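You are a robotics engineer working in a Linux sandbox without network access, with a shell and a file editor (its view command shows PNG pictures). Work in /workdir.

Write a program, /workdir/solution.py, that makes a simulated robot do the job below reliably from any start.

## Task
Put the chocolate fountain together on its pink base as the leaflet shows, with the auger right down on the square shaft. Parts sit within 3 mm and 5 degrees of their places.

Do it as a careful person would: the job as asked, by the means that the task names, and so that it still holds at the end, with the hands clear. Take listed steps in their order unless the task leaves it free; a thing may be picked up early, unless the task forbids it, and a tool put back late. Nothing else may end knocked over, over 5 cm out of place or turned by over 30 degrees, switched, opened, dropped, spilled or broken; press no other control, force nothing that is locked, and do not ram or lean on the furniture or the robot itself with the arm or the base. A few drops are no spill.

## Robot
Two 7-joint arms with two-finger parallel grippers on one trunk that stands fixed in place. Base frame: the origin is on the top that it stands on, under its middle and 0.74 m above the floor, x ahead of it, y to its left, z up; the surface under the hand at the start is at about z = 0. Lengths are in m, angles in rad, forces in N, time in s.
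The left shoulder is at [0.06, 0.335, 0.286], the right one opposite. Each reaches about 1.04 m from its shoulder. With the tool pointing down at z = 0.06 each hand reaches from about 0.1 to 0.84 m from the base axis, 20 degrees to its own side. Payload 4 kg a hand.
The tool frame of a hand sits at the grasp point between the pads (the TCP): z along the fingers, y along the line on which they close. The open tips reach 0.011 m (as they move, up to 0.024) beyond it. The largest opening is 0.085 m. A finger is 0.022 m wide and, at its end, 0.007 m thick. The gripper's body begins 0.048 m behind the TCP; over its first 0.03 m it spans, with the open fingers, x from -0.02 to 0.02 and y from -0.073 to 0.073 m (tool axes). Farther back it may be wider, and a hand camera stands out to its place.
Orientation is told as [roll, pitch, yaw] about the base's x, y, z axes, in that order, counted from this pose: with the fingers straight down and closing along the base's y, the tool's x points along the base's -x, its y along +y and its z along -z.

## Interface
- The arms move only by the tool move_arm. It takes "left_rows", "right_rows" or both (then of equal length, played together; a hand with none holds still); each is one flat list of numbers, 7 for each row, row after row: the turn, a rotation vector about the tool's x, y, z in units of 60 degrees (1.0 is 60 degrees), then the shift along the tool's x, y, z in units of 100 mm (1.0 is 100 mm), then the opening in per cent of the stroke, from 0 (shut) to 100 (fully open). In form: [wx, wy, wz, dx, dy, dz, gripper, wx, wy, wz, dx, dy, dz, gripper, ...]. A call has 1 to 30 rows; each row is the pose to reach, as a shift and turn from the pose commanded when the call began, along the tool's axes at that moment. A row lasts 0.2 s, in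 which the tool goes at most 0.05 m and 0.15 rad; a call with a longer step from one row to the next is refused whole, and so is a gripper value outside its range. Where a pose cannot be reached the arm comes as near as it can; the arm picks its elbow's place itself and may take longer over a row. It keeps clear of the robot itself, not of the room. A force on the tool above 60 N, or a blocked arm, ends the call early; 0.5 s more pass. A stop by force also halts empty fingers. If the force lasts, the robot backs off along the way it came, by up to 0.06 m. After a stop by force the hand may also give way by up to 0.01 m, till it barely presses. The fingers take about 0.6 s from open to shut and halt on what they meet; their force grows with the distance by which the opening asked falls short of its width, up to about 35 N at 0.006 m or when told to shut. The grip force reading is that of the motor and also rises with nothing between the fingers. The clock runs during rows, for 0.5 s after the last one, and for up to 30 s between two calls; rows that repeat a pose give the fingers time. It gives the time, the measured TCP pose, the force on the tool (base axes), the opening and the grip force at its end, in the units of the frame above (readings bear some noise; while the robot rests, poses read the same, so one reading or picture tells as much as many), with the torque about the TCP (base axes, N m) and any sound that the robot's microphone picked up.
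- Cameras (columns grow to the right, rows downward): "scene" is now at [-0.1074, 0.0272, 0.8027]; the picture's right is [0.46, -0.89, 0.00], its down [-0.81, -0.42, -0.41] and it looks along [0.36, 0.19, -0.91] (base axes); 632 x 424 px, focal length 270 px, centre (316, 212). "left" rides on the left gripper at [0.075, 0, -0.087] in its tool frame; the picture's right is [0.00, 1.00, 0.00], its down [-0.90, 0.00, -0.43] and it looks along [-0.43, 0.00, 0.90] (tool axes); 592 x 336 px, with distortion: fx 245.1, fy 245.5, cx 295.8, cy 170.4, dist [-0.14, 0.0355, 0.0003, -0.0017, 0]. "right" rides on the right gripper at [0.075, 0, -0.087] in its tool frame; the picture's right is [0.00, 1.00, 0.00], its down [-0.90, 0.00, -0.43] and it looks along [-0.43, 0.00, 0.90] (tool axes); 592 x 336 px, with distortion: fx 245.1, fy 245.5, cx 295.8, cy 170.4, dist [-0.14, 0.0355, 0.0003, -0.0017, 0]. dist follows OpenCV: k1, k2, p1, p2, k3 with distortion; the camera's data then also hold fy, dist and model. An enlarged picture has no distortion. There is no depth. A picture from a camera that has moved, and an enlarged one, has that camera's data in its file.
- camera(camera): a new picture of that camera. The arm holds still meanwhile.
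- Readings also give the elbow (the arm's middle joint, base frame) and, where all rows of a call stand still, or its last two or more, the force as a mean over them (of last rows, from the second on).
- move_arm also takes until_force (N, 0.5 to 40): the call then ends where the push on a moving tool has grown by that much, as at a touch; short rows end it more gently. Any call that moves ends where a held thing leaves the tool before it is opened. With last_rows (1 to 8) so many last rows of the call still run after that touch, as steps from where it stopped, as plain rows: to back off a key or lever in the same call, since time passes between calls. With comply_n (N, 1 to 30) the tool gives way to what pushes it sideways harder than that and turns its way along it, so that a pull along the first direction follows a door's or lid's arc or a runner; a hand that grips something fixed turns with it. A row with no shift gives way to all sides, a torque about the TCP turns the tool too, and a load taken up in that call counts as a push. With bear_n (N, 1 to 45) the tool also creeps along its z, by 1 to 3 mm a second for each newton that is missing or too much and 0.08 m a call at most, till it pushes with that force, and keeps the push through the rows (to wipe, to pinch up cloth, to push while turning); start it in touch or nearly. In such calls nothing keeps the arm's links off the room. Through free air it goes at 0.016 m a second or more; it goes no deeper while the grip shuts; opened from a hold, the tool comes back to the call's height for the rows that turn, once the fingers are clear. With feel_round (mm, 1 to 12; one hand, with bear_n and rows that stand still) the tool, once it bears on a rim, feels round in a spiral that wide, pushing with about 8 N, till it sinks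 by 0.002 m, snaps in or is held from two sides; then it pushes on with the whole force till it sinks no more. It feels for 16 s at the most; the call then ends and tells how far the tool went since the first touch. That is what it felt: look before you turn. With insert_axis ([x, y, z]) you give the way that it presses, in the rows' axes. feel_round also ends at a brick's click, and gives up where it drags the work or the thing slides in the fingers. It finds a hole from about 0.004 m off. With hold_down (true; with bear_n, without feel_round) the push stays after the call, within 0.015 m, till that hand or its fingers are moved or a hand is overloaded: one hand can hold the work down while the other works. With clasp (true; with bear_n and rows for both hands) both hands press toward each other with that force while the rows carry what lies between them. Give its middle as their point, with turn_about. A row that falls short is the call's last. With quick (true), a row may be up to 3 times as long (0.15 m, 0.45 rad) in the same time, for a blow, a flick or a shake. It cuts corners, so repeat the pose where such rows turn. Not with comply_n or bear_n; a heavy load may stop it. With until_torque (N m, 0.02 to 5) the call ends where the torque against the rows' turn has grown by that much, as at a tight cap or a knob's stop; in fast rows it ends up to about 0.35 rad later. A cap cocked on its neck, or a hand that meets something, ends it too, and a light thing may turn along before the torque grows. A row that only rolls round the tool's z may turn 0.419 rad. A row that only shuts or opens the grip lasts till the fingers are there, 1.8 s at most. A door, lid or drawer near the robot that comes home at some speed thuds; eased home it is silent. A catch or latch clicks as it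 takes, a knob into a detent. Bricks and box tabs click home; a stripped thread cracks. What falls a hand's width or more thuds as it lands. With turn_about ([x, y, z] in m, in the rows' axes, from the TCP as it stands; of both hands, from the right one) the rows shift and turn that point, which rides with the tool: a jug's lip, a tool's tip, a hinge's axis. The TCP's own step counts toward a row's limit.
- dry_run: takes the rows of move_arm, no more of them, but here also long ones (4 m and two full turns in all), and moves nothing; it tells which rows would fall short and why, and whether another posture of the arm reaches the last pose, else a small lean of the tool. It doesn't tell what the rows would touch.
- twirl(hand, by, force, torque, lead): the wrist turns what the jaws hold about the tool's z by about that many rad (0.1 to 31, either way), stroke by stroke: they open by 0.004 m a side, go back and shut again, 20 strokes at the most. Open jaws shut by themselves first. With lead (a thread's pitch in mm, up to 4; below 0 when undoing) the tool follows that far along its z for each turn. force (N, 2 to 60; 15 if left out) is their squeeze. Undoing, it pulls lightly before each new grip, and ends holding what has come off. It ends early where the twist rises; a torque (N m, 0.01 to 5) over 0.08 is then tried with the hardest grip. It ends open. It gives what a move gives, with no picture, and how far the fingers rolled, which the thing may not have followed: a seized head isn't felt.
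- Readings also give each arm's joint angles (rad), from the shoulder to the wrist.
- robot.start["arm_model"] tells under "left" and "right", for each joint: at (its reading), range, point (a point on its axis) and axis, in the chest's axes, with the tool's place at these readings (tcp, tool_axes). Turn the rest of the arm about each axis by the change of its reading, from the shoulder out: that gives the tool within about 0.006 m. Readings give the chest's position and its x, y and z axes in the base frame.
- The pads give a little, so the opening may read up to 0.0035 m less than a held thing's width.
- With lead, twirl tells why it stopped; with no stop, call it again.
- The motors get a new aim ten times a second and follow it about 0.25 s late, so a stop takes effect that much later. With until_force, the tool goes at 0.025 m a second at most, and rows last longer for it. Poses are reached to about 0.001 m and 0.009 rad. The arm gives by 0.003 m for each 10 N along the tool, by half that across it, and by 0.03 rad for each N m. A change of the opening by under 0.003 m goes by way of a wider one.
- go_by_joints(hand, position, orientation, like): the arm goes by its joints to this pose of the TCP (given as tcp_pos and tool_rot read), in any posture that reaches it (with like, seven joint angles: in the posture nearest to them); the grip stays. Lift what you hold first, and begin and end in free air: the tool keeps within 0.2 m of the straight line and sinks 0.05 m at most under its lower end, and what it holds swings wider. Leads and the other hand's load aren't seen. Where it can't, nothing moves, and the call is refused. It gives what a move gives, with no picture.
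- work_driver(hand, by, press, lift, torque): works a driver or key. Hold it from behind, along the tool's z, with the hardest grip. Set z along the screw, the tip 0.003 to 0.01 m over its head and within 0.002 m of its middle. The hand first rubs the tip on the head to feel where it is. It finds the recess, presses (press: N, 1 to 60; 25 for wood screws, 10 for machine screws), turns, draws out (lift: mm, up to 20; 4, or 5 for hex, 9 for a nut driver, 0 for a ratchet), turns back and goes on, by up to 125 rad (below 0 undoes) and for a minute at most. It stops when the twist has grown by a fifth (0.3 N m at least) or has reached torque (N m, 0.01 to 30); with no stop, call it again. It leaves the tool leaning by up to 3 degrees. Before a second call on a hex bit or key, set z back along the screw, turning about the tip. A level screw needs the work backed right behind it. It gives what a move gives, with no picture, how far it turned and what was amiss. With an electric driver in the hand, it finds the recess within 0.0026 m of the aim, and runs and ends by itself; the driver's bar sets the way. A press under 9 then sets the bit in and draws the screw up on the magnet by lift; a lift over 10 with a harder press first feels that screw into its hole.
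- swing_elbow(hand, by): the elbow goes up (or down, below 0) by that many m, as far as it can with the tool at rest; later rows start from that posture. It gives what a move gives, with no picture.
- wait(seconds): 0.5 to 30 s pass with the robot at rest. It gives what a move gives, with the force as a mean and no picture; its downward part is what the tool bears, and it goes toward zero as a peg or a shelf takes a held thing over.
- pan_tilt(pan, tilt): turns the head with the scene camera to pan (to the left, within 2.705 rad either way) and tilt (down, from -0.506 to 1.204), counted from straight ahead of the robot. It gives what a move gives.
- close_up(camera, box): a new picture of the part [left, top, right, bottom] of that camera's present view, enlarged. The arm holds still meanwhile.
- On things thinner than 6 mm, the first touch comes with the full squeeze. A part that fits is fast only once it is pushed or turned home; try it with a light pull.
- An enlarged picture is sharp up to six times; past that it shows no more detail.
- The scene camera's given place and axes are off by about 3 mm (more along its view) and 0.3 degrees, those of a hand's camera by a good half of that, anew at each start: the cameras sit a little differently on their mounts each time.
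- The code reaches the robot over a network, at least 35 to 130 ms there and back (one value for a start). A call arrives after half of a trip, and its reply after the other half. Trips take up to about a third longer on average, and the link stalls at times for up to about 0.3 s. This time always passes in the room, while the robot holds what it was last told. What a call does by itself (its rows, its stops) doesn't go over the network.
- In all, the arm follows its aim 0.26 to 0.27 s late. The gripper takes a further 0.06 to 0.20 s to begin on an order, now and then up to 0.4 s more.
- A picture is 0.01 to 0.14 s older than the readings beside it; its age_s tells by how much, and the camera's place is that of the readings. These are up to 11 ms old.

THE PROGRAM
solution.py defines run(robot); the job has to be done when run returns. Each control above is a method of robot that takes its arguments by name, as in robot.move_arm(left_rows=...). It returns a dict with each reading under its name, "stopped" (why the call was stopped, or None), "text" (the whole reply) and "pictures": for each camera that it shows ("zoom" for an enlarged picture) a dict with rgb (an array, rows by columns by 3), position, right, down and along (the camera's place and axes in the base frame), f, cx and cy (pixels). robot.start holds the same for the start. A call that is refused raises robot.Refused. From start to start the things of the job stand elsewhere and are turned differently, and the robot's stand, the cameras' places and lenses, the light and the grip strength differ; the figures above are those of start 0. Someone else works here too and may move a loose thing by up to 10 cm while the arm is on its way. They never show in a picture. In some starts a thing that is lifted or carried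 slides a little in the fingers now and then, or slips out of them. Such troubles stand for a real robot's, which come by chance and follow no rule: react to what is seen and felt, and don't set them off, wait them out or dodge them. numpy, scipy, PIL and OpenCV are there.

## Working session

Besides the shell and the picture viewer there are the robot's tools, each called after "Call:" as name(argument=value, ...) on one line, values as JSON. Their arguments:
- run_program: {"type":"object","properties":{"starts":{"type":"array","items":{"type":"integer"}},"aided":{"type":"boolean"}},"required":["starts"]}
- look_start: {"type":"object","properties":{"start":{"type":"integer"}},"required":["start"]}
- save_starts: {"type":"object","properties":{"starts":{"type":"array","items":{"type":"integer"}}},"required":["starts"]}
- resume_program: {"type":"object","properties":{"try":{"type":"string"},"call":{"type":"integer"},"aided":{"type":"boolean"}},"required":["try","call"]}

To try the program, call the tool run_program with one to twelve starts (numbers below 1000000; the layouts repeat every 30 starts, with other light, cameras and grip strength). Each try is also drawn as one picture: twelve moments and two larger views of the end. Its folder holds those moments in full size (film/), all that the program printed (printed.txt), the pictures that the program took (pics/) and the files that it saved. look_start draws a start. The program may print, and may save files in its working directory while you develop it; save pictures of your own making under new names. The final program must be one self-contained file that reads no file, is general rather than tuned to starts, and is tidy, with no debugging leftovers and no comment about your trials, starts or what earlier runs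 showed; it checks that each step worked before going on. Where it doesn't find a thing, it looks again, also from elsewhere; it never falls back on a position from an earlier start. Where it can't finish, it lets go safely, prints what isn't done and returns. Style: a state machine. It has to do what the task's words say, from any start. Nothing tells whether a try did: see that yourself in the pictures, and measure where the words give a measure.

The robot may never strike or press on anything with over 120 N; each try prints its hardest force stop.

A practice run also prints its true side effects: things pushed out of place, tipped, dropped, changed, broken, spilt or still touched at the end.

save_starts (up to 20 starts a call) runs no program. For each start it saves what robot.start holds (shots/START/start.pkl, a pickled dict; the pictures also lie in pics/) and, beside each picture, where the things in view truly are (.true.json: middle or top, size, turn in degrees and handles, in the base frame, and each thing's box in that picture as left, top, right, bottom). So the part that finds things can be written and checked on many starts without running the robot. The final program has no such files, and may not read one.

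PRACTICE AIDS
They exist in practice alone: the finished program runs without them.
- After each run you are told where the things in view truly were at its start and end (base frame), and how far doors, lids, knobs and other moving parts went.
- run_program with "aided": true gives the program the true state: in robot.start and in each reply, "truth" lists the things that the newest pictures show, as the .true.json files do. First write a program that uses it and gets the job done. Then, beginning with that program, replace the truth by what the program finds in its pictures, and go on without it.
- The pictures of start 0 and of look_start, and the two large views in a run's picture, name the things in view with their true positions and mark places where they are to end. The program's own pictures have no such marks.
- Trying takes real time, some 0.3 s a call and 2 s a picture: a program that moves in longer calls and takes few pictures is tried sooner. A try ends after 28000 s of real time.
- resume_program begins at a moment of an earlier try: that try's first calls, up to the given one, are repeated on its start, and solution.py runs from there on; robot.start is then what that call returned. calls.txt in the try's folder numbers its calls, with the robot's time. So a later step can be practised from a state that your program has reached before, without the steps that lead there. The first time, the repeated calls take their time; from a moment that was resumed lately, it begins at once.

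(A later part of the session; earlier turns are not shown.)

```bash
cd /workdir; ls; ls src dev; wc -l src/*.py; cat dev/mk.sh dev/mki.sh dev/build.sh
```

```text
__pycache__
dev
pics
runs
shots
solution.py
src
start0
dev:
__pycache__
build.sh
cal.pkl
d1.py
d2.py
d3.py
d4.py
d5.py
data.py
e1.py
e2.py
e3.py
e4.py
e5.py
e6.py
e7.py
e8.py
ed.py
full.py
inj.py
k1.py
k2.py
k3.py
m1.py
m2.py
m3.py
m4.py
meas.py
mk.sh
mki.sh
p1.py
p2.py
p3.py
p4.py
p5.py
sheet.py
show.py
src_v1
src_v2
src_v3
t1.py
t10.py
t11.py
t12.py
t13.py
t14.py
t15.py
t16.py
t17.py
t2.py
t20.py
t21.py
t3.py
t4.py
t5.py
t6.py
t7.py
t8.py
t9.py
v1.py
vlib.py
wrap.py
xlib.py

src:
a_base.py
b_parts.py
c_vision.py
d_arm.py
e_rig.py
f_plan.py
g_find.py
h_eyes.py
i_job.py
   112 src/a_base.py
   244 src/b_parts.py
   234 src/c_vision.py
   177 src/d_arm.py
   108 src/e_rig.py
   283 src/f_plan.py
   153 src/g_find.py
   192 src/h_eyes.py
   452 src/i_job.py
  1955 total
#!/bin/sh
cd /workdir && sh dev/build.sh && cat dev/full.py dev/wrap.py > solution.py && python -m py_compile solution.py && wc -l dev/full.py
#!/bin/sh
# usage: mki.sh "{layout: [(step index, share of flight), ...]}"
cd /workdir && sh dev/mk.sh && cat dev/inj.py >> solution.py && echo "_INJ=$1" >> solution.py && python -m py_compile solution.py
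#!/bin/sh
cd /workdir && cat src/*.py > dev/full.py && python -m py_compile dev/full.py
```

```bash
cd /workdir; cat src/a_base.py src/b_parts.py
```

```text
"""Put the chocolate fountain together on its pink base, in the leaflet's order.

Every part is a solid of revolution with a few ribs, so it is found and measured by fitting the
edges of its model to the pictures. A planner picks hand, grasp and posture for each part, and a
state machine fetches it, lowers it by touch and checks that it sits.
Lengths are in m and angles in rad; only the parts' drawings are written in mm.
"""
from collections import Counter
from contextlib import suppress
from dataclasses import dataclass, replace
from functools import lru_cache

import cv2
import numpy as np
from scipy.optimize import least_squares
from scipy.sparse.csgraph import shortest_path
from scipy.spatial.transform import Rotation

MM = 1e-3
DEG = np.pi / 180
HANDS = ("left", "right")
UP = np.array([0.0, 0.0, 1.0])
FINGERS_DOWN = np.diag([-1.0, 1.0, -1.0])


def other(hand):
    return HANDS[1 - HANDS.index(hand)]


class GiveUp(Exception):
    """The job cannot go on."""


class Dropped(Exception):
    """The part has left the fingers."""


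# ---------------------------------------------------------------- frames

def turn(vector):
    """Rotation matrices for rotation vectors of any leading shape."""
    vector = np.asarray(vector, float)
    return Rotation.from_rotvec(vector.reshape(-1, 3)).as_matrix().reshape(vector.shape + (3,))


def turn_of(matrix):
    return Rotation.from_matrix(matrix.reshape(-1, 3, 3)).as_rotvec().reshape(matrix.shape[:-1])


def about_z(angle):
    return turn(np.multiply.outer(angle, UP))


def frame(place=(0, 0, 0), axes=np.eye(3)):
    place, axes = np.asarray(place, float), np.asarray(axes, float)
    pose = np.zeros(np.broadcast_shapes(place.shape[:-1], axes.shape[:-2]) + (4, 4))
    pose[..., :3, :3], pose[..., :3, 3], pose[..., 3, 3] = axes, place, 1
    return pose


def upright(x, y, z=0.0, yaw=0.0):
    return frame(np.stack(np.broadcast_arrays(x, y, z), -1), about_z(yaw))


def shifted(pose, by):
    return frame(pose[..., :3, 3] + by, pose[..., :3, :3])


def carry(pose, points):
    return points @ np.swapaxes(pose[..., :3, :3], -1, -2) + pose[..., None, :3, 3]


def local(pose, points):
    return (points - pose[..., None, :3, 3]) @ pose[..., :3, :3]


def blend(start, end, share):
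    """The pose that lies the given share of the way from one pose to another."""
    swing = turn_of(start[:3, :3].T @ end[:3, :3])
    return frame(start[:3, 3] + np.multiply.outer(share, end[:3, 3] - start[:3, 3]),
                 start[:3, :3] @ turn(np.multiply.outer(share, swing)))


def yaw_of(pose):
    return np.arctan2(pose[..., 1, 0] - pose[..., 0, 1], pose[..., 0, 0] + pose[..., 1, 1])


def lean_of(pose):
    return np.arccos(np.clip(pose[2, 2], -1, 1))


def apart(one, other):
    return np.linalg.norm(one[:2, 3] - other[:2, 3])


def offset(one, other):
    """How far and by what angle two poses differ."""
    return np.linalg.norm(one[:3, 3] - other[:3, 3]), np.linalg.norm(turn_of(one[:3, :3].T @ other[:3, :3]))


def wrap(angle, period=2 * np.pi):
    return (angle + period / 2) % period - period / 2


def unit(vectors):
    return vectors / (np.linalg.norm(vectors, axis=-1, keepdims=True) + 1e-12)


def polar(radius, angle, height):
    return np.stack(np.broadcast_arrays(radius * np.cos(angle), radius * np.sin(angle), height), -1)


# ---------------------------------------------------------------- the parts

CELL = 0.25
AURA = 130


def lookup(image, columns, rows):
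    return image[np.clip(rows + 0.5, 0, image.shape[0] - 1).astype(np.int32),
                 np.clip(columns + 0.5, 0, image.shape[1] - 1).astype(np.int32)]


def stroke(corners, step=1.0):
    """Points along a line through the corners (mm), and its direction at each."""
    corners = np.asarray(corners, float)
    points, ways = [], []
    for start, end in zip(corners, corners[1:]):
        count = max(1, round(np.linalg.norm(end - start) / step))
        points.append(start + np.outer((np.arange(count) + 0.5) / count, end - start))
        ways.append(np.tile(unit(end - start), (count, 1)))
    return np.vstack(points), np.vstack(ways)


def section_map(outline, size):
    cells = np.zeros(size, np.uint8)
    cv2.fillPoly(cells, [np.round((np.array(outline) / CELL - 0.5) * 16).astype(np.int32)], 1, shift=4)
    return cells.astype(bool)


@dataclass
class Ribs:
    """What breaks a part's roundness: count equal features, with the edges of one of them."""
    count: int
    lines: list
    section: list = None
    covers: object = None


@dataclass(eq=False)
class Part:
    """A solid of revolution: its half section (r, z), the circles and walls that show as edges."""
    name: str
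    section: list
    rings: list
    walls: list
    ribs: Ribs = None

    def __post_init__(self):
        self.corners = corners = np.array(self.section + (self.ribs and self.ribs.section or []), float)
        self.radius, self.height = corners.max(0) * MM
        self.size = max(self.radius, self.height / 2)
        self.period = 2 * np.pi / self.ribs.count if self.ribs else 0.0
        size = (corners.max(0)[::-1] / CELL + 2).astype(int)
        self.body = section_map(self.section, size)
        self.rib_body = section_map(self.ribs.section, size) if self.ribs and self.ribs.section else None
        air = np.ones((round(self.height / MM) + 2 * AURA, round(self.radius / MM) + AURA), np.uint8)
        for outline in filter(None, (self.section, self.ribs and self.ribs.section)):
            cv2.fillPoly(air, [np.rint(np.add(outline, (0, AURA))).astype(np.int32)], 0)
        self.aura = cv2.distanceTransform(air, cv2.DIST_L2, cv2.DIST_MASK_PRECISE) * MM
        hull = cv2.approxPolyDP(cv2.convexHull(corners.astype(np.float32)), 2, True)[:, 0]
        self.skin = np.vstack([polar(r, np.linspace(0, 2 * np.pi, 1 + int(r / 4.5), endpoint=False), z)
                               for r, z in np.vstack([hull, stroke(np.vstack([hull, hull[:1]]), 40)[0]])]) * MM

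    def middle(self, pose):
        return pose[..., :3, 3] + pose[..., :3, 2] * self.height / 2

    def placed(self, middles, axes):
        return frame(middles - axes[..., 2] * self.height / 2, axes)

    def stature(self, axes):
        """How high the middle is above the lowest point."""
        r, z = self.corners.T * MM
        return (np.hypot(axes[..., 2, :1], axes[..., 2, 1:2]) * r - axes[..., 2, 2:] * (z - self.height / 2)).max(-1)

    def distance(self, points):
        """How far points in the part's frame are from it, with its ribs taken as going all round."""
        return lookup(self.aura, np.hypot(points[..., 0], points[..., 1]) / MM, points[..., 2] / MM + AURA)

    def contains(self, points):
        x, y, z = np.moveaxis(points / MM, -1, 0)
        r = np.hypot(x, y)
        row, column = np.floor(z / CELL).astype(int), (r / CELL).astype(int)
        near = (row >= 0) & (row < self.body.shape[0]) & (column < self.body.shape[1])
        inside = np.zeros(r.shape, bool)
        inside[near] = self.body[row[near], column[near]]
        if self.rib_body is not None:
            near[near] = self.rib_body[row[near], column[near]]
            inside[near] |= self.ribs.covers(r[near], wrap(np.arctan2(y[near], x[near]), self.period), z[near])
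        return inside

    def hides(self, points, eye, skip=0.0):
        """Whether the part stands between points and an eye, all in its own frame."""
        way = unit(eye - points)
        flat = np.maximum((way[:, :2] ** 2).sum(1), 1e-9)
        middle = -(points[:, :2] * way[:, :2]).sum(1) / flat
        spread = middle ** 2 - ((points[:, :2] ** 2).sum(1) - self.radius ** 2) / flat
        half = np.sqrt(np.maximum(spread, 0))
        ends = np.sort((np.array([[0], [self.height]]) - points[:, 2]) / (way[:, 2] + 1e-9), 0)
        first = np.maximum(np.maximum(middle - half, ends[0]), skip)
        last = np.minimum(middle + half, ends[1])
        hidden = np.zeros(len(points), bool)
        rays = np.flatnonzero((spread > 0) & (last > first))
        if len(rays):
            steps = np.linspace(first[rays], last[rays], int((last - first)[rays].max() / (0.8 * MM)) + 2)
            hidden[rays] = self.contains(points[rays] + steps[..., None] * way[rays]).any(0)
        return hidden

    def edges(self, eye, step):
        """The edge points that an eye sees, their directions, and which belong to the ribs."""
        step, (x, y, z) = step / MM, eye / MM
        points, ways = [], []
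        for r, height in self.rings:
            angle = np.linspace(0, 2 * np.pi, max(10, int(2 * np.pi * r / step)), endpoint=False)
            points.append(polar(r, angle, height))
            ways.append(polar(1, angle + np.pi / 2, 0))
        for wall in self.walls:
            at, along = stroke(wall, step)
            cosine = (at[:, 0] + along[:, 0] * (z - at[:, 1]) / along[:, 1]) / (np.hypot(x, y) + 1e-9)
            at, along, cosine = (v[abs(cosine) < 1] for v in (at, along, cosine))
            for side in (1, -1):
                angle = np.arctan2(y, x) + side * np.arccos(cosine)
                points.append(polar(at[:, 0], angle, at[:, 1]))
                ways.append(polar(along[:, 0], angle, along[:, 1]))
        round_count = sum(map(len, points))
        for line in self.ribs.lines if self.ribs else ():
            at, along = stroke(line, step)
            for axes in about_z(np.arange(self.ribs.count) * self.period):
                points.append(at @ axes.T)
                ways.append(along @ axes.T)
        points, ways = np.vstack(points) * MM, np.vstack(ways)
        ribbed = np.arange(len(points)) >= round_count
        sight = unit(eye - points)
        across = np.cross(sight, ways)
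        aside = 0.45 * MM * unit(across)
        seen = ~(self.hides(points + aside, eye, 0.7 * MM) & self.hides(points - aside, eye, 0.7 * MM))
        seen &= np.linalg.norm(across, axis=1) > 0.25
        return points[seen], ways[seen], ribbed[seen]


def arc(radius, half, height, count=4):
    return list(polar(radius, np.linspace(-half, half, count), height))


def tier(name, rim, collar, bore, top):
    shoulder = top - 12
    angle = np.linspace(0, 87, 13) * DEG
    dome = list(zip(collar + (rim - collar) * np.cos(angle), 2 + (shoulder - 1.5) * np.sin(angle)))
    section = [(rim, 0)] + dome + [(collar, shoulder), (collar, top), (bore, top), (bore, shoulder - 1.5), (rim - 12, 10),
                                   (rim - 2, 0)]
    return Part(name, section, [(rim, 0), (collar, top), (bore, top), (bore, shoulder - 1.5)],
                [dome, [(collar, shoulder), (collar, top)]])


def shaft():
    lines = [[(4, 4, 69), (4, 4, 81)], [(4, -4, 81), (4, 4, 81), (2.2, 2.2, 84), (2.2, -2.2, 84)]]
    return Ribs(4, lines, [(0, 69), (5.7, 69), (5.7, 81), (3.1, 84), (0, 84)],
                lambda r, angle, z: r * np.cos(angle) < np.interp(z, (81, 84), (4, 2.2)))


def lugs(inner=26.3, outer=30.3, half=15 * DEG, foot=2.6, top=19.5):
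    lines = [arc(outer, half, top), arc(inner, half, top)]
    for side in (half, -half):
        lines += [polar(np.array([outer, outer, inner, inner]), side, np.array([foot, top, top, foot]))]
    return Ribs(4, lines, [(inner, foot), (outer, foot), (outer, top), (inner, top)],
                lambda r, angle, z: abs(angle) < half)


def flight(turns, radius=13.0):
    """Points on the upper face of the auger's flight, so many turns on from its upper end."""
    return polar(radius, (2 * turns + 1) * np.pi, 132 + 17.2 * turns)


def flights(thick=1.2):
    edge = flight(np.linspace(-6.5, 0, 200))
    foot, top = edge[0, 2] - thick, edge[-1, 2]
    return Ribs(1, [edge, edge - thick * UP, flight(0, np.array([5, 13]))], [(4, foot), (13, foot), (13, top), (4, top)],
                lambda r, angle, z: (flight(angle / (2 * np.pi) - 0.5)[..., 2] - z) % 17.2 < thick)


def windows(radius=24.7, size=4.5, height=7.0):
    angle = np.linspace(0, 2 * np.pi, 11)
    return Ribs(4, [polar(radius, size * np.cos(angle) / radius, height + size * np.sin(angle))])


def fins(half=1.1):
    section = [(7.5, 0), (19.5, 0), (21.5, 3), (21.5, 4.5), (7.5, 7.5)]
    lines = [[(r, side, z) for r, z in section] for side in (half, -half)]
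    return Ribs(6, lines + [[(21.5, -half, 4), (21.5, half, 4)]], section,
                lambda r, angle, z: r * abs(np.sin(angle)) < half)


BASE = Part("base", [(0, 0), (70, 0), (70, 8), (66.2, 50), (60, 56.4), (8.8, 56.4), (8.8, 68), (7.4, 69.4), (0, 69.4)],
            [(66.2, 50), (60, 56.4), (8.8, 56.4), (7.4, 69.4)], [[(70, 8), (66.2, 50)], [(8.8, 56.4), (8.8, 68)]], shaft())
BASIN = Part("basin", [(9.3, 0), (68, 0), (82.7, 35.8), (79.7, 35.8), (66, 2.6), (12.4, 2.6), (12.4, 11.7), (9.3, 11.7)],
             [(82.7, 35.8), (79.7, 35.8), (68, 0), (66, 2.6), (12.4, 11.7), (9.3, 11.7)], [[(68, 0), (82.7, 35.8)]], lugs())
AUGER = Part("auger", [(0, 0), (13, 0), (13, 3), (8.8, 4), (8.8, 17), (4.7, 18), (4.7, 139), (2.6, 143), (2.6, 164),
                       (1.2, 166), (0, 166)], [(13, 0), (13, 3), (2.6, 164), (1.2, 166)],
             [[(8.8, 4), (8.8, 17)], [(4.7, 18), (4.7, 139), (2.6, 143), (2.6, 164)]], flights())
STOREYS = [(24.7, 0, 62), (22.7, 62, 96), (20.3, 96, 129), (18.0, 129, 155)]
TOWER = Part("tower", [(15, 0)] + [(r, z) for r, low, high in STOREYS for z in (low, high - 1)] + [(17.3, 155), (15, 155)],
             [(24.7, 0), (15, 155), (17.3, 155)] + [(r, high - 1) for r, low, high in STOREYS[:3]],
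             [[(r, low), (r, high - 1)] for r, low, high in STOREYS], windows())
LARGE = tier("large tier", 58.1, 26.4, 23.3, 35)
MIDDLE = tier("middle tier", 47.6, 23.9, 20.9, 32)
SMALL = tier("small tier", 36.6, 21.4, 18.4, 29)
CROWN = Part("crown", [(18.5, 0), (21.8, 0), (21.8, 9.5), (24.9, 12.6), (27.6, 28), (25, 28), (22.3, 11.5), (14.4, 11.5),
                       (14.4, 9.5), (18.5, 9.5)], [(27.6, 28), (25, 28), (22.3, 11.5), (14.4, 11.5), (21.8, 0), (24.9, 12.6)],
             [[(21.8, 0), (21.8, 9.5)], [(24.9, 12.6), (27.6, 28)]])
STABILISER = Part("stabiliser", [(0, 0), (8, 0), (8, 29.5), (4.5, 33), (0, 33)], [(8, 29.5), (4.5, 33)],
                  [[(8, 0), (8, 29.5)]], fins())
SLIM = (AUGER, STABILISER)
FLAT = (0, 180)
RESTS = {AUGER: (0, 90), TOWER: (0, 91.5, 180), CROWN: (0, 78, 180), STABILISER: (0, 114, 180)}
PARTS = (BASE, BASIN, AUGER, TOWER, LARGE, MIDDLE, SMALL, CROWN, STABILISER)


@dataclass(frozen=True)
class Step:
    """One step of the leaflet. Heights are in mm; seat and entry are those of the part's foot above the table."""
    part: Part
    seat: float          # where it ends
    entry: float         # where it begins to slip over what is there already
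    width: float         # between the fingers
    fingertip: float     # the fingers' lowest point above its foot
    tilts: tuple         # the least, the best and the greatest angle (degrees) between fingers and axis
    steady: float        # the lean (degrees) from which it still falls back on its foot
    waists: tuple        # heights and widths at which it can be pinched when it has fallen over
    slack: float = 30    # by how much the fingers open wider on their way to it

    @property
    def spread(self):
        return min(STROKE, (self.width + self.slack) * MM)


STEPS = (Step(BASIN, 56.4, 84, 59.5, 6.5, (0, 0, 45), 30, ()),
         Step(AUGER, 69.4, 84, 26, 103, (0, 0, 90), 0, ((75, 26), (114, 26), (40, 26))),
         Step(TOWER, 59.7, 235.4, 36, 131, (0, 0, 90), 0, ((79, 45.4), (112, 40.6), (42, 49.4), (142, 36))),
         Step(LARGE, 100, 235.4, 52.5, 24.5, (56, 62, 70), 55, ((31, 52.5),)),
         Step(MIDDLE, 138, 235.4, 47.5, 21.5, (46, 55, 70), 55, ((28, 47.5),)),
         Step(SMALL, 172.5, 235.4, 42.5, 18.5, (0, 0, 65), 50, ((25, 42.5), (1.5, 73.2))),
         Step(CROWN, 205, 235.4, 55.4, 12, (0, 0, 65), 38, ((26, 55.4), (5, 43.6))),
         Step(STABILISER, 218, 235.4, 16, 18, (0, 0, 65), 30, ((23, 16),)))
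SEATS = {step.part: step.seat for step in STEPS}
```

```bash
cd /workdir; cat src/c_vision.py src/d_arm.py
```

```text
# ---------------------------------------------------------------- pictures

def camera_pose(data):
    return frame(data["position"], turn(turn_of(np.column_stack([data["right"], data["down"], data["along"]]))))


class View:
    """A camera's geometry, corrected by what is known of its mount's error."""

    def __init__(self, data, given, mount):
        self.size = np.array(data["rgb"].shape[1::-1])
        self.focal = np.array([data["f"], data.get("fy", data["f"])], float)
        self.centre = np.array([data["cx"], data["cy"]]) - 0.5
        self.lens, self.given = data.get("dist"), given
        self.set_mount(mount)

    def set_mount(self, mount):
        self.pose = self.given @ frame(mount[:3], turn(mount[3:]))
        self.eye = self.pose[:3, 3]

    def project(self, points):
        seen = (points - self.eye) @ self.pose[:3, :3]
        flat = seen[..., :2] / np.maximum(seen[..., 2:], 1e-3)
        if self.lens is not None:
            k1, k2, p1, p2 = self.lens[:4]
            flat = np.clip(flat, -3, 3)
            x, y, r2 = flat[..., 0], flat[..., 1], (flat ** 2).sum(-1)
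            flat = flat * (1 + k1 * r2 + k2 * r2 ** 2)[..., None] + np.stack(
                [2 * p1 * x * y + p2 * (r2 + 2 * x * x), 2 * p2 * x * y + p1 * (r2 + 2 * y * y)], -1)
        return self.centre + self.focal * flat

    def trace(self, poses, points, ways):
        """The pixels of a thing's edge points, and the edges' normals there."""
        pixels = self.project(carry(poses, points))
        return pixels, unit(self.project(carry(poses, points + ways * 0.1 * MM)) - pixels)[..., ::-1] * (-1, 1)

    def shows(self, points, border=3):
        pixels = self.project(points)
        return ((pixels >= border) & (pixels < self.size - border)).all(-1)

    def faces(self, points):
        return (points - self.eye) @ self.pose[:3, 2] > 0.03

    def grain(self, point):
        """How much of the world one pixel spans at a point."""
        return max((point - self.eye) @ self.pose[:3, 2], 0.02) / self.focal[0]


class Picture(View):
    def __init__(self, data, mount):
        super().__init__(data, camera_pose(data), mount)
        self.tones = cv2.GaussianBlur(np.log(data["rgb"].astype(np.float32) + 20), (0, 0), 0.7)
        green = cv2.GaussianBlur(np.log(data["rgb"] + np.float32(8)) @ np.float32((-0.7, 1, -0.3)), (0, 0), 1)
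        self.hue = green - np.percentile(green, 90)
        self.green = np.clip((self.hue + 0.14) / 0.08, 0, 1)
        self.novel, self.unknown = np.ones_like(green), 1 - self.green

    def table_at(self, points):
        """How much the picture looks like the green table at these points, from 0 to 1."""
        return lookup(self.green, *np.moveaxis(self.project(points), -1, 0))

    def cover(self, *things):
        """A mask of the pixels within the outline of some convex things, each given by its points."""
        mask = np.zeros(self.green.shape, np.uint8)
        for points in filter(len, things):
            cv2.fillConvexPoly(mask, cv2.convexHull(np.clip(self.project(points), -9000, 9000).astype(np.int32)), 1)
        return mask

    def sample(self, image, pixels):
        pixels = pixels.astype(np.float32)
        return cv2.remap(image, pixels[..., 0], pixels[..., 1], cv2.INTER_LINEAR, borderMode=cv2.BORDER_REPLICATE)


def edge_field(tones, blur):
    """Each pixel's edge as a complex number: its sureness, at twice the angle of its normal."""
    slope = (cv2.Sobel(tones, cv2.CV_32F, 1, 0) + 1j * cv2.Sobel(tones, cv2.CV_32F, 0, 1)) / 8
    doubled = (slope * slope).mean(-1)
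    doubled /= abs(doubled) + 0.015 ** 2
    return cv2.GaussianBlur(doubled.real, (0, 0), blur) + 1j * cv2.GaussianBlur(doubled.imag, (0, 0), blur)


class Edges:
    """A picture's edges, on a coarser scale."""

    def __init__(self, picture, shrink, blur):
        self.shrink = min(1.0, shrink)
        tones, novel = (cv2.resize(image, None, fx=self.shrink, fy=self.shrink, interpolation=cv2.INTER_AREA)
                        for image in (picture.tones, picture.novel))
        self.field = np.pad((edge_field(tones, blur) * novel ** 2)[1:-1, 1:-1], 1)

    def agreement(self, pixels, normals):
        """From 1 where an edge with that normal runs through the pixel, to -1 where one runs across."""
        pixels = (pixels + 0.5) * self.shrink - 0.5
        return (lookup(self.field, pixels[..., 0], pixels[..., 1]) * (normals[..., 0] - 1j * normals[..., 1]) ** 2).real


@dataclass
class Fit:
    """A part's pose in a picture, and the edge points (in the part's frame) that bear it out."""
    picture: Picture
    pose: np.ndarray
    match: float = 0.0
    cover: float = 0.0
    rib_match: float = 0.0
    points: np.ndarray = None
    normals: np.ndarray = None
    pixels: np.ndarray = None
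    rise: float = 0.0

    def sound(self):
        return self.match > 0.36 and self.cover > 0.25

    def misses(self, pose):
        return ((self.picture.project(carry(pose, self.points)) - self.pixels) * self.normals).sum(-1)


class Fitter:
    """Fits one part to one picture. hidden(points, eye) tells what other things cover."""

    def __init__(self, picture, part, pose, hidden):
        self.picture, self.part, self.hidden = picture, part, hidden
        self.grain = picture.grain(part.middle(pose))
        self.edges = Edges(picture, self.grain / (0.5 * MM), 0.7)

    def outline(self, pose, step):
        """The visible edge points, their normals in the picture, which are ribs, and the share in view."""
        points, ways, ribbed = self.part.edges(local(pose, self.picture.eye)[0], step)
        placed = carry(pose, points)
        seen = self.picture.shows(placed) & ~self.hidden(placed, self.picture.eye)
        return points[seen], self.picture.trace(pose, points[seen], ways[seen])[1], ribbed[seen], seen.mean()

    def best_of(self, pose, changes, ribs_only=False):
        """Of the poses pose @ changes, the one whose edges agree best with the picture, and its score."""
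        points, normals, ribbed, _ = self.outline(pose, max(2 * MM, self.part.radius / 12) if not ribs_only else MM)
        if ribs_only:
            points, normals = points[ribbed], normals[ribbed]
        scores = self.edges.agreement(self.picture.project(carry(pose @ changes, points)), normals).sum(-1) / (len(points) + 10)
        return scores.max(), pose @ changes[scores.argmax()]

    def search(self, pose, reach, turns=1, depth=0.0):
        """The best pose on a grid across the part's axis and to some depth along it, in so many turns about it."""
        step = max(0.7 * MM, self.grain)
        across, along = (np.arange(-(span // size), span // size + 1) * size for span, size in ((reach, step), (depth, 2 * step)))
        grid = upright(*(v.ravel() for v in np.meshgrid(across, across, along)))
        tries = [self.best_of(pose @ upright(0, 0, 0, k * self.part.period / turns), grid) for k in range(turns)]
        return max(tries, key=lambda found: found[0])[1]

    def search_turn(self, pose, turns=30):
        tries = [self.best_of(pose @ upright(0, 0, 0, yaw), np.eye(4)[None], True)
                 for yaw in np.arange(turns) * self.part.period / turns]
        return max(tries, key=lambda found: found[0])[1]

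    def edge_offsets(self, pixels, normals, reach):
        """How far along each normal the likeliest edge lies (pixels), and whether there is one."""
        span = int(reach * 1.5) + 2
        ticks = np.arange(-span - 1, span + 2.0)
        strip = sum(self.picture.sample(self.picture.tones, pixels[:, None] + ticks[:, None] * normals[:, None]
                                        + side * normals[:, None, ::-1] * (1, -1)) for side in (-1.5, 0, 1.5)) / 3
        slope = np.sqrt(((strip[:, 2:] - strip[:, :-2]) ** 2).mean(-1)) / 2
        before, here, after = slope[:, :-2], slope[:, 1:-1], slope[:, 2:]
        peak = (here > before) & (here >= after) & (here > 0.012) & (here > 0.2 * slope.max(1, keepdims=True))
        offset = ticks[2:-2] + 0.5 * (after - before) / np.maximum(2 * here - before - after, 1e-6)
        merit = peak * here / (here + 0.03) * np.exp(-0.5 * (offset / reach) ** 2)
        choice = np.arange(len(pixels)), merit.argmax(1)
        return offset[choice], merit[choice] > 0.02

    def lay_out(self, pose, ribs):
        self.points, self.normals, self.ribbed, self.cover = self.outline(pose, max(MM, 2 * self.grain))
        self.used = ~self.ribbed | ribs
        return self.used.sum() >= 20

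    def pull(self, poses, reach):
        """For each laid-out point at the first pose: the offset of its edge, how the other poses move it, and its reach."""
        reach = max(reach / self.grain, 1.0)
        pixels = self.picture.project(carry(poses, self.points))
        offsets, found = self.edge_offsets(pixels[0], self.normals, reach)
        moves = ((pixels[1:] - pixels[0]) * self.normals).sum(-1).T
        return offsets[found & self.used], moves[found & self.used], np.full((found & self.used).sum(), reach)

    def judge(self, pose):
        pixels = self.picture.project(carry(pose, self.points))
        offsets, found = self.edge_offsets(pixels, self.normals, max(0.3 * MM / self.grain, 1.0))
        good = found & (abs(offsets) < max(0.35 * MM / self.grain, 0.8))
        sure, kept = good * np.clip(self.edges.agreement(pixels, self.normals) * 3, 0, 1), good & self.used
        return Fit(self.picture, pose, sure[self.used].mean(), self.cover, sure[self.ribbed].sum() / (self.ribbed.sum() + 5),
                   self.points[kept], self.normals[kept], (pixels + offsets[:, None] * self.normals)[kept])

    def standing(self, pose, reach):
        """Fits the part as standing on the plane of the pose, within reach of it."""
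        slim = self.part in SLIM
        found = self.search(self.search(pose, reach, 6 if slim else 1), 0.002, 12 if slim else 1, 0.003 * (self.part is not AUGER))
        fit = refine([self], found, (0.01, 0.01, 0.001, 0, 0, 0.5 * slim), slim)
        if fit.sound() and self.part.ribs and not slim:
            ribbed = refine([self], self.search_turn(fit.pose), (0, 0, 0, 0, 0, 0.1), True)
            fit.points = carry(np.linalg.inv(ribbed.pose) @ fit.pose, fit.points)
            fit.pose, fit.rib_match = ribbed.pose, ribbed.rib_match
        if fit.sound():
            sight = carry(fit.pose, fit.points).mean(0) - self.picture.eye
            fit.rise = (fit.pose - pose)[:3, 3] @ pose[:3, 2]
            fit.pose = shifted(fit.pose, -fit.rise * sight * (sight @ pose[:3, 2]) / ((sight @ pose[:3, 2]) ** 2 + 0.02 * sight @ sight))
        return fit


def refine(fitters, pose, slack, ribs, reaches=(1.2, 1.0, 0.7, 0.5, 0.4, 0.3)):
    """Draws a part's model onto the edges of some pictures. slack: how freely it may shift and turn about its middle."""
    slack, change, half = np.array(slack, float), np.zeros(6), upright(0, 0, fitters[0].part.height / 2)
    free = np.flatnonzero(slack)
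    stiffness, nudges = np.diag(slack[free] ** -2.0), np.vstack([np.zeros(6), 1e-5 * np.eye(6)[free]])

    def changed(change):
        return pose @ half @ frame(change[..., :3], turn(change[..., 3:])) @ np.linalg.inv(half)

    for index, reach in enumerate(reaches):
        if index % 3 == 0:
            seeing = [fitter for fitter in fitters if fitter.lay_out(changed(change), ribs)]
            if not seeing:
                return Fit(fitters[0].picture, pose)
        offsets, moves, widths = map(np.concatenate, zip(*(fitter.pull(changed(change + nudges), reach * MM) for fitter in seeing)))
        slopes, step = moves / 1e-5, np.zeros(len(free))
        for _ in range(4):
            weights = 0.25 / (1 + (2 * (offsets - slopes @ step) / widths) ** 2) ** 2
            step = np.linalg.solve(slopes.T * weights @ slopes + stiffness, slopes.T @ (weights * offsets) - stiffness @ change[free])
        change[free] += step
    fits = [fitter.judge(changed(change)) for fitter in seeing]
    covers = [fit.cover for fit in fits]
    return replace(fits[0], match=np.average([fit.match for fit in fits], weights=covers), cover=sum(covers) / len(fitters))


def tumbled(fitters, pose, shift, swing):
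    """Fits a part that may lie anyhow, about so far and by about such an angle from a pose."""
    slim = fitters[0].part in SLIM
    return refine(fitters, pose, (shift, shift, shift, swing, swing, 0.5 * slim), slim, (3, 3, 2.5, 2, 2, 1.5, 1.5, 1.2, 1, 0.7, 0.5, 0.3))


# ---------------------------------------------------------------- the arms and the room

STROKE = 0.085
PAD_HALF = 0.011
PAD_BALLS = 16
LINK_BALLS = 12


def tip_reach(opening):
    """How far beyond the TCP the fingers end; they grow longer as they shut."""
    return np.interp(opening, (0.026, 0.04, 0.055, 0.07, STROKE), (0.0225, 0.0215, 0.02, 0.0165, 0.011))


def hand_balls(opening):
    """Balls (x, y, z, radius) in the tool frame that fill pads, finger links, palm, camera and wrist."""
    half, tip = opening / 2, tip_reach(opening)
    balls = [(x, side * (half + 0.004), tip - back, 0.006)
             for side in (1, -1) for x in (0.006, -0.006) for back in (0.006, 0.016, 0.026, 0.036)]
    for side in (1, -1):
        balls += [(0, side * (half + 0.015), tip - 0.045, 0.016), (0, side * (half / 2 + 0.033), -0.06, 0.02),
                  (0, side * 0.04, -0.085, 0.021), (0, side * (half / 2 + 0.006), -0.06, 0.02),
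                  (0.062, side * 0.03, -0.152, 0.023)]
    balls += [(0, 0, -0.073, 0.025), (-0.044, 0, -0.094, 0.017), (-0.044, 0, -0.11, 0.017), (0.085, 0, -0.099, 0.02),
              (0.06, 0, -0.12, 0.016), (0.062, 0, -0.152, 0.023), (0, 0, -0.112, 0.041), (0, 0, -0.145, 0.045)]
    return np.array(balls + [(0, 0, -back, 0.053) for back in (0.185, 0.225, 0.265, 0.31)])


def grasps(step, yaw, tilt):
    """Tool poses in the part's frame, leaning by tilt with the camera uppermost."""
    axes = turn(np.multiply.outer(tilt, (0, 1, 0))) @ FINGERS_DOWN
    corner = polar(PAD_HALF * np.cos(2 * tilt), 0, step.fingertip * MM)
    return upright(0, 0, 0, yaw) @ frame(corner - axes @ (-PAD_HALF, 0, tip_reach(step.width * MM)), axes)


def pinches(step, yaw, tilt, bite):
    """Tool poses from any side of the part, with the fingertips so far past its axis."""
    axes = about_z(yaw) @ turn(np.multiply.outer(tilt, (0, 1, 0))) @ FINGERS_DOWN
    return backed(frame(UP * step.fingertip * MM, axes), tip_reach(step.width * MM) - bite)


def backed(tool, by):
    return tool @ upright(0, 0, -by)


def dread(gap, wanted):
    """A cost that grows from nothing at the wanted gap to one at none, and is endless beyond."""
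    return np.where(gap > 0, np.clip(1 - gap / wanted, 0, 1) ** 2, np.inf)


def from_line(points, start, end):
    way = np.subtract(end, start)
    share = np.clip((points - start) @ way / (way @ way), 0, 1)
    return np.linalg.norm(points - start - share[..., None] * way, axis=-1)


class Arm:
    """One arm's kinematics, for many postures at once."""

    def __init__(self, model, chest):
        self.rest = np.array(model["at"])
        self.low, self.high = np.transpose(model["range"])
        self.axes, self.points = unit(np.array(model["axis"])), np.add(model["point"], chest)
        self.tool = frame(np.add(model["tcp"], chest), turn(turn_of(np.transpose(model["tool_axes"]))))
        self.foot = self.points[0] * (1, 1, 0)
        self.skews = np.cross(np.eye(3), self.axes[:, None])

    def forward(self, joints):
        """The tool's pose, and a point and the direction of each joint's axis."""
        angles = (joints - self.rest)[..., None, None]
        turns = np.eye(3) + np.sin(angles) * self.skews + (1 - np.cos(angles)) * (self.skews @ self.skews)
        axes, place = np.broadcast_to(np.eye(3), joints.shape[:-1] + (3, 3)), 0.0
        points, ways = [], []
        for index, point in enumerate(self.points):
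            points.append(axes @ point + place)
            ways.append(axes @ self.axes[index])
            axes = axes @ turns[..., index, :, :]
            place = points[-1] - axes @ point
        return frame(place, axes) @ self.tool, np.stack(points, -2), np.stack(ways, -2)

    def solve(self, joints, goals, rounds):
        """Steps the postures toward tool poses with the least joint motion; also tells what is left over."""
        for _ in range(rounds):
            tools, points, ways = self.forward(joints)
            place = tools[..., :3, 3]
            error = np.concatenate([3 * (goals[..., :3, 3] - place),
                                    turn_of(goals[..., :3, :3] @ np.swapaxes(tools[..., :3, :3], -1, -2))], -1)
            slopes = np.concatenate([3 * np.cross(ways, place[..., None, :] - points), ways], -1)
            square = np.swapaxes(slopes, -1, -2) @ slopes + 1e-3 * np.eye(6)
            step = (slopes @ np.linalg.solve(square, error[..., None]))[..., 0]
            step /= np.maximum(abs(step).max(-1, keepdims=True) / 0.5, 1)
            joints = np.clip(joints + step, self.low, self.high)
        return joints, np.linalg.norm(error, axis=-1)

    def track(self, joints, paths):
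        """The postures along paths of tool poses, and whether each path can be followed."""
        postures, fine = [], True
        for goals in np.swapaxes(paths, 0, 1):
            joints, left = self.solve(joints, goals, 3)
            postures.append(joints)
            fine = fine & (left < 0.01)
        return np.stack(postures, 1), fine

    def freedom(self, joints):
        """How far a posture is from the nearest joint limit, and from a stretched elbow."""
        return np.minimum(np.minimum(joints - self.low, self.high - joints).min(-1), joints[..., 3] - 0.3)

    def strain(self, postures):
        """The cost of paths that come near a joint limit or a straight wrist."""
        return 3 * dread(self.freedom(postures).min(1) - 0.08, 0.35) + dread(abs(postures[..., 5]).min(1) + 0.01, 0.5)

    def balls(self, joints, opening):
        """Centres and radii of the balls that fill the hand, the forearm and the upper arm."""
        tools, points, _ = self.forward(joints)
        hand = hand_balls(opening)
        shoulder, elbow, wrist = (points[..., None, index, :] for index in (1, 3, 5))
        share = np.linspace(0, 1, LINK_BALLS // 2, endpoint=False)[:, None]
        centres = [carry(tools, hand[:, :3]), elbow + share[::-1] * (wrist - elbow), shoulder + share * (elbow - shoulder)]
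        return np.concatenate(centres, -2), np.append(hand[:, 3], np.full(LINK_BALLS, 0.06))


class Room:
    """What is known of the table and of what stands on it."""

    LEAFLET = np.array([(x, y, z) for x in (-0.21, 0.21) for y, z in ((-0.097, 0), (0.056, 0.265), (0.097, 0))])
    FACES = np.array([(1, 0, 0, 0.21), (-1, 0, 0, 0.21), (0, -0.866, 0.5, 0.085), (0, 0.988, 0.153, 0.096), (0, 0, 1, 0.265)])
    POLE = (((0, 0, 0), (0, 0, 0.17), 0.065), ((0, 0, 0.14), (-0.13, 0, 0.78), 0.04), ((-0.15, 0, 0.8), (-0.1, 0, 0.8), 0.09))

    def __init__(self):
        self.ends = self.far = self.leaflet = None
        self.poses, self.lost = {}, set(PARTS)

    def enter(self, part, pose):
        self.poses[part] = pose
        self.lost.discard(part)

    def floor(self):
        """The height under which something not yet found may stand."""
        return 0.27 if self.leaflet is None else 0.17 if self.lost else 0.0

    def from_leaflet(self, points):
        if self.leaflet is None:
            return np.ones(points.shape[:-1])
        return (local(self.leaflet, points) @ self.FACES[:, :3].T - self.FACES[:, 3]).max(-1)

    def from_parts(self, points, parts):
        gaps = np.ones(points.shape[:-1])
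        for part in parts:
            gaps = np.minimum(gaps, part.distance(local(self.poses[part], points)))
        return gaps

    def distance(self, points, but=()):
        """From everything but the table top and the named parts. Either end of the table may meet a wall."""
        x, y, z = np.moveaxis(points, -1, 0)
        gaps = [y - self.ends[0] + 0.04, self.ends[1] + 0.04 - y, np.maximum(self.far + 0.03 - x, z - 0.33), x + 0.3,
                self.from_leaflet(points), self.from_parts(points, [part for part in self.poses if part not in but])]
        return np.min(gaps + [from_line(points, start, end) - radius for start, end, radius in self.POLE], 0)

    def hides(self, points, eye, but=()):
        """Whether the leaflet, the pole or a known part stands between points and an eye."""
        hidden = np.zeros(len(points), bool)
        if self.leaflet is not None:
            start, end = (local(self.leaflet, v) @ self.FACES[:, :3].T - self.FACES[:, 3] - 0.004 for v in (points, eye))
            share = start / (start - end + 1e-12)
            hidden |= np.where(start > 0, np.where(end > 0, 2, share), 0).max(1) <= np.where(end > 0, share, 1).min(1)
        for part, pose in self.poses.items():
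            if part not in but:
                hidden |= part.hides(local(pose, points), local(pose, eye)[0])
        return hidden


def behind_balls(points, eye, centres, radii):
    way = points - eye
    length = np.linalg.norm(way, axis=1, keepdims=True)
    along = way / length @ (centres - eye).T
    return ((((centres - eye) ** 2).sum(1) - along ** 2 < radii ** 2) & (along > radii) & (along < length)).any(1)
```

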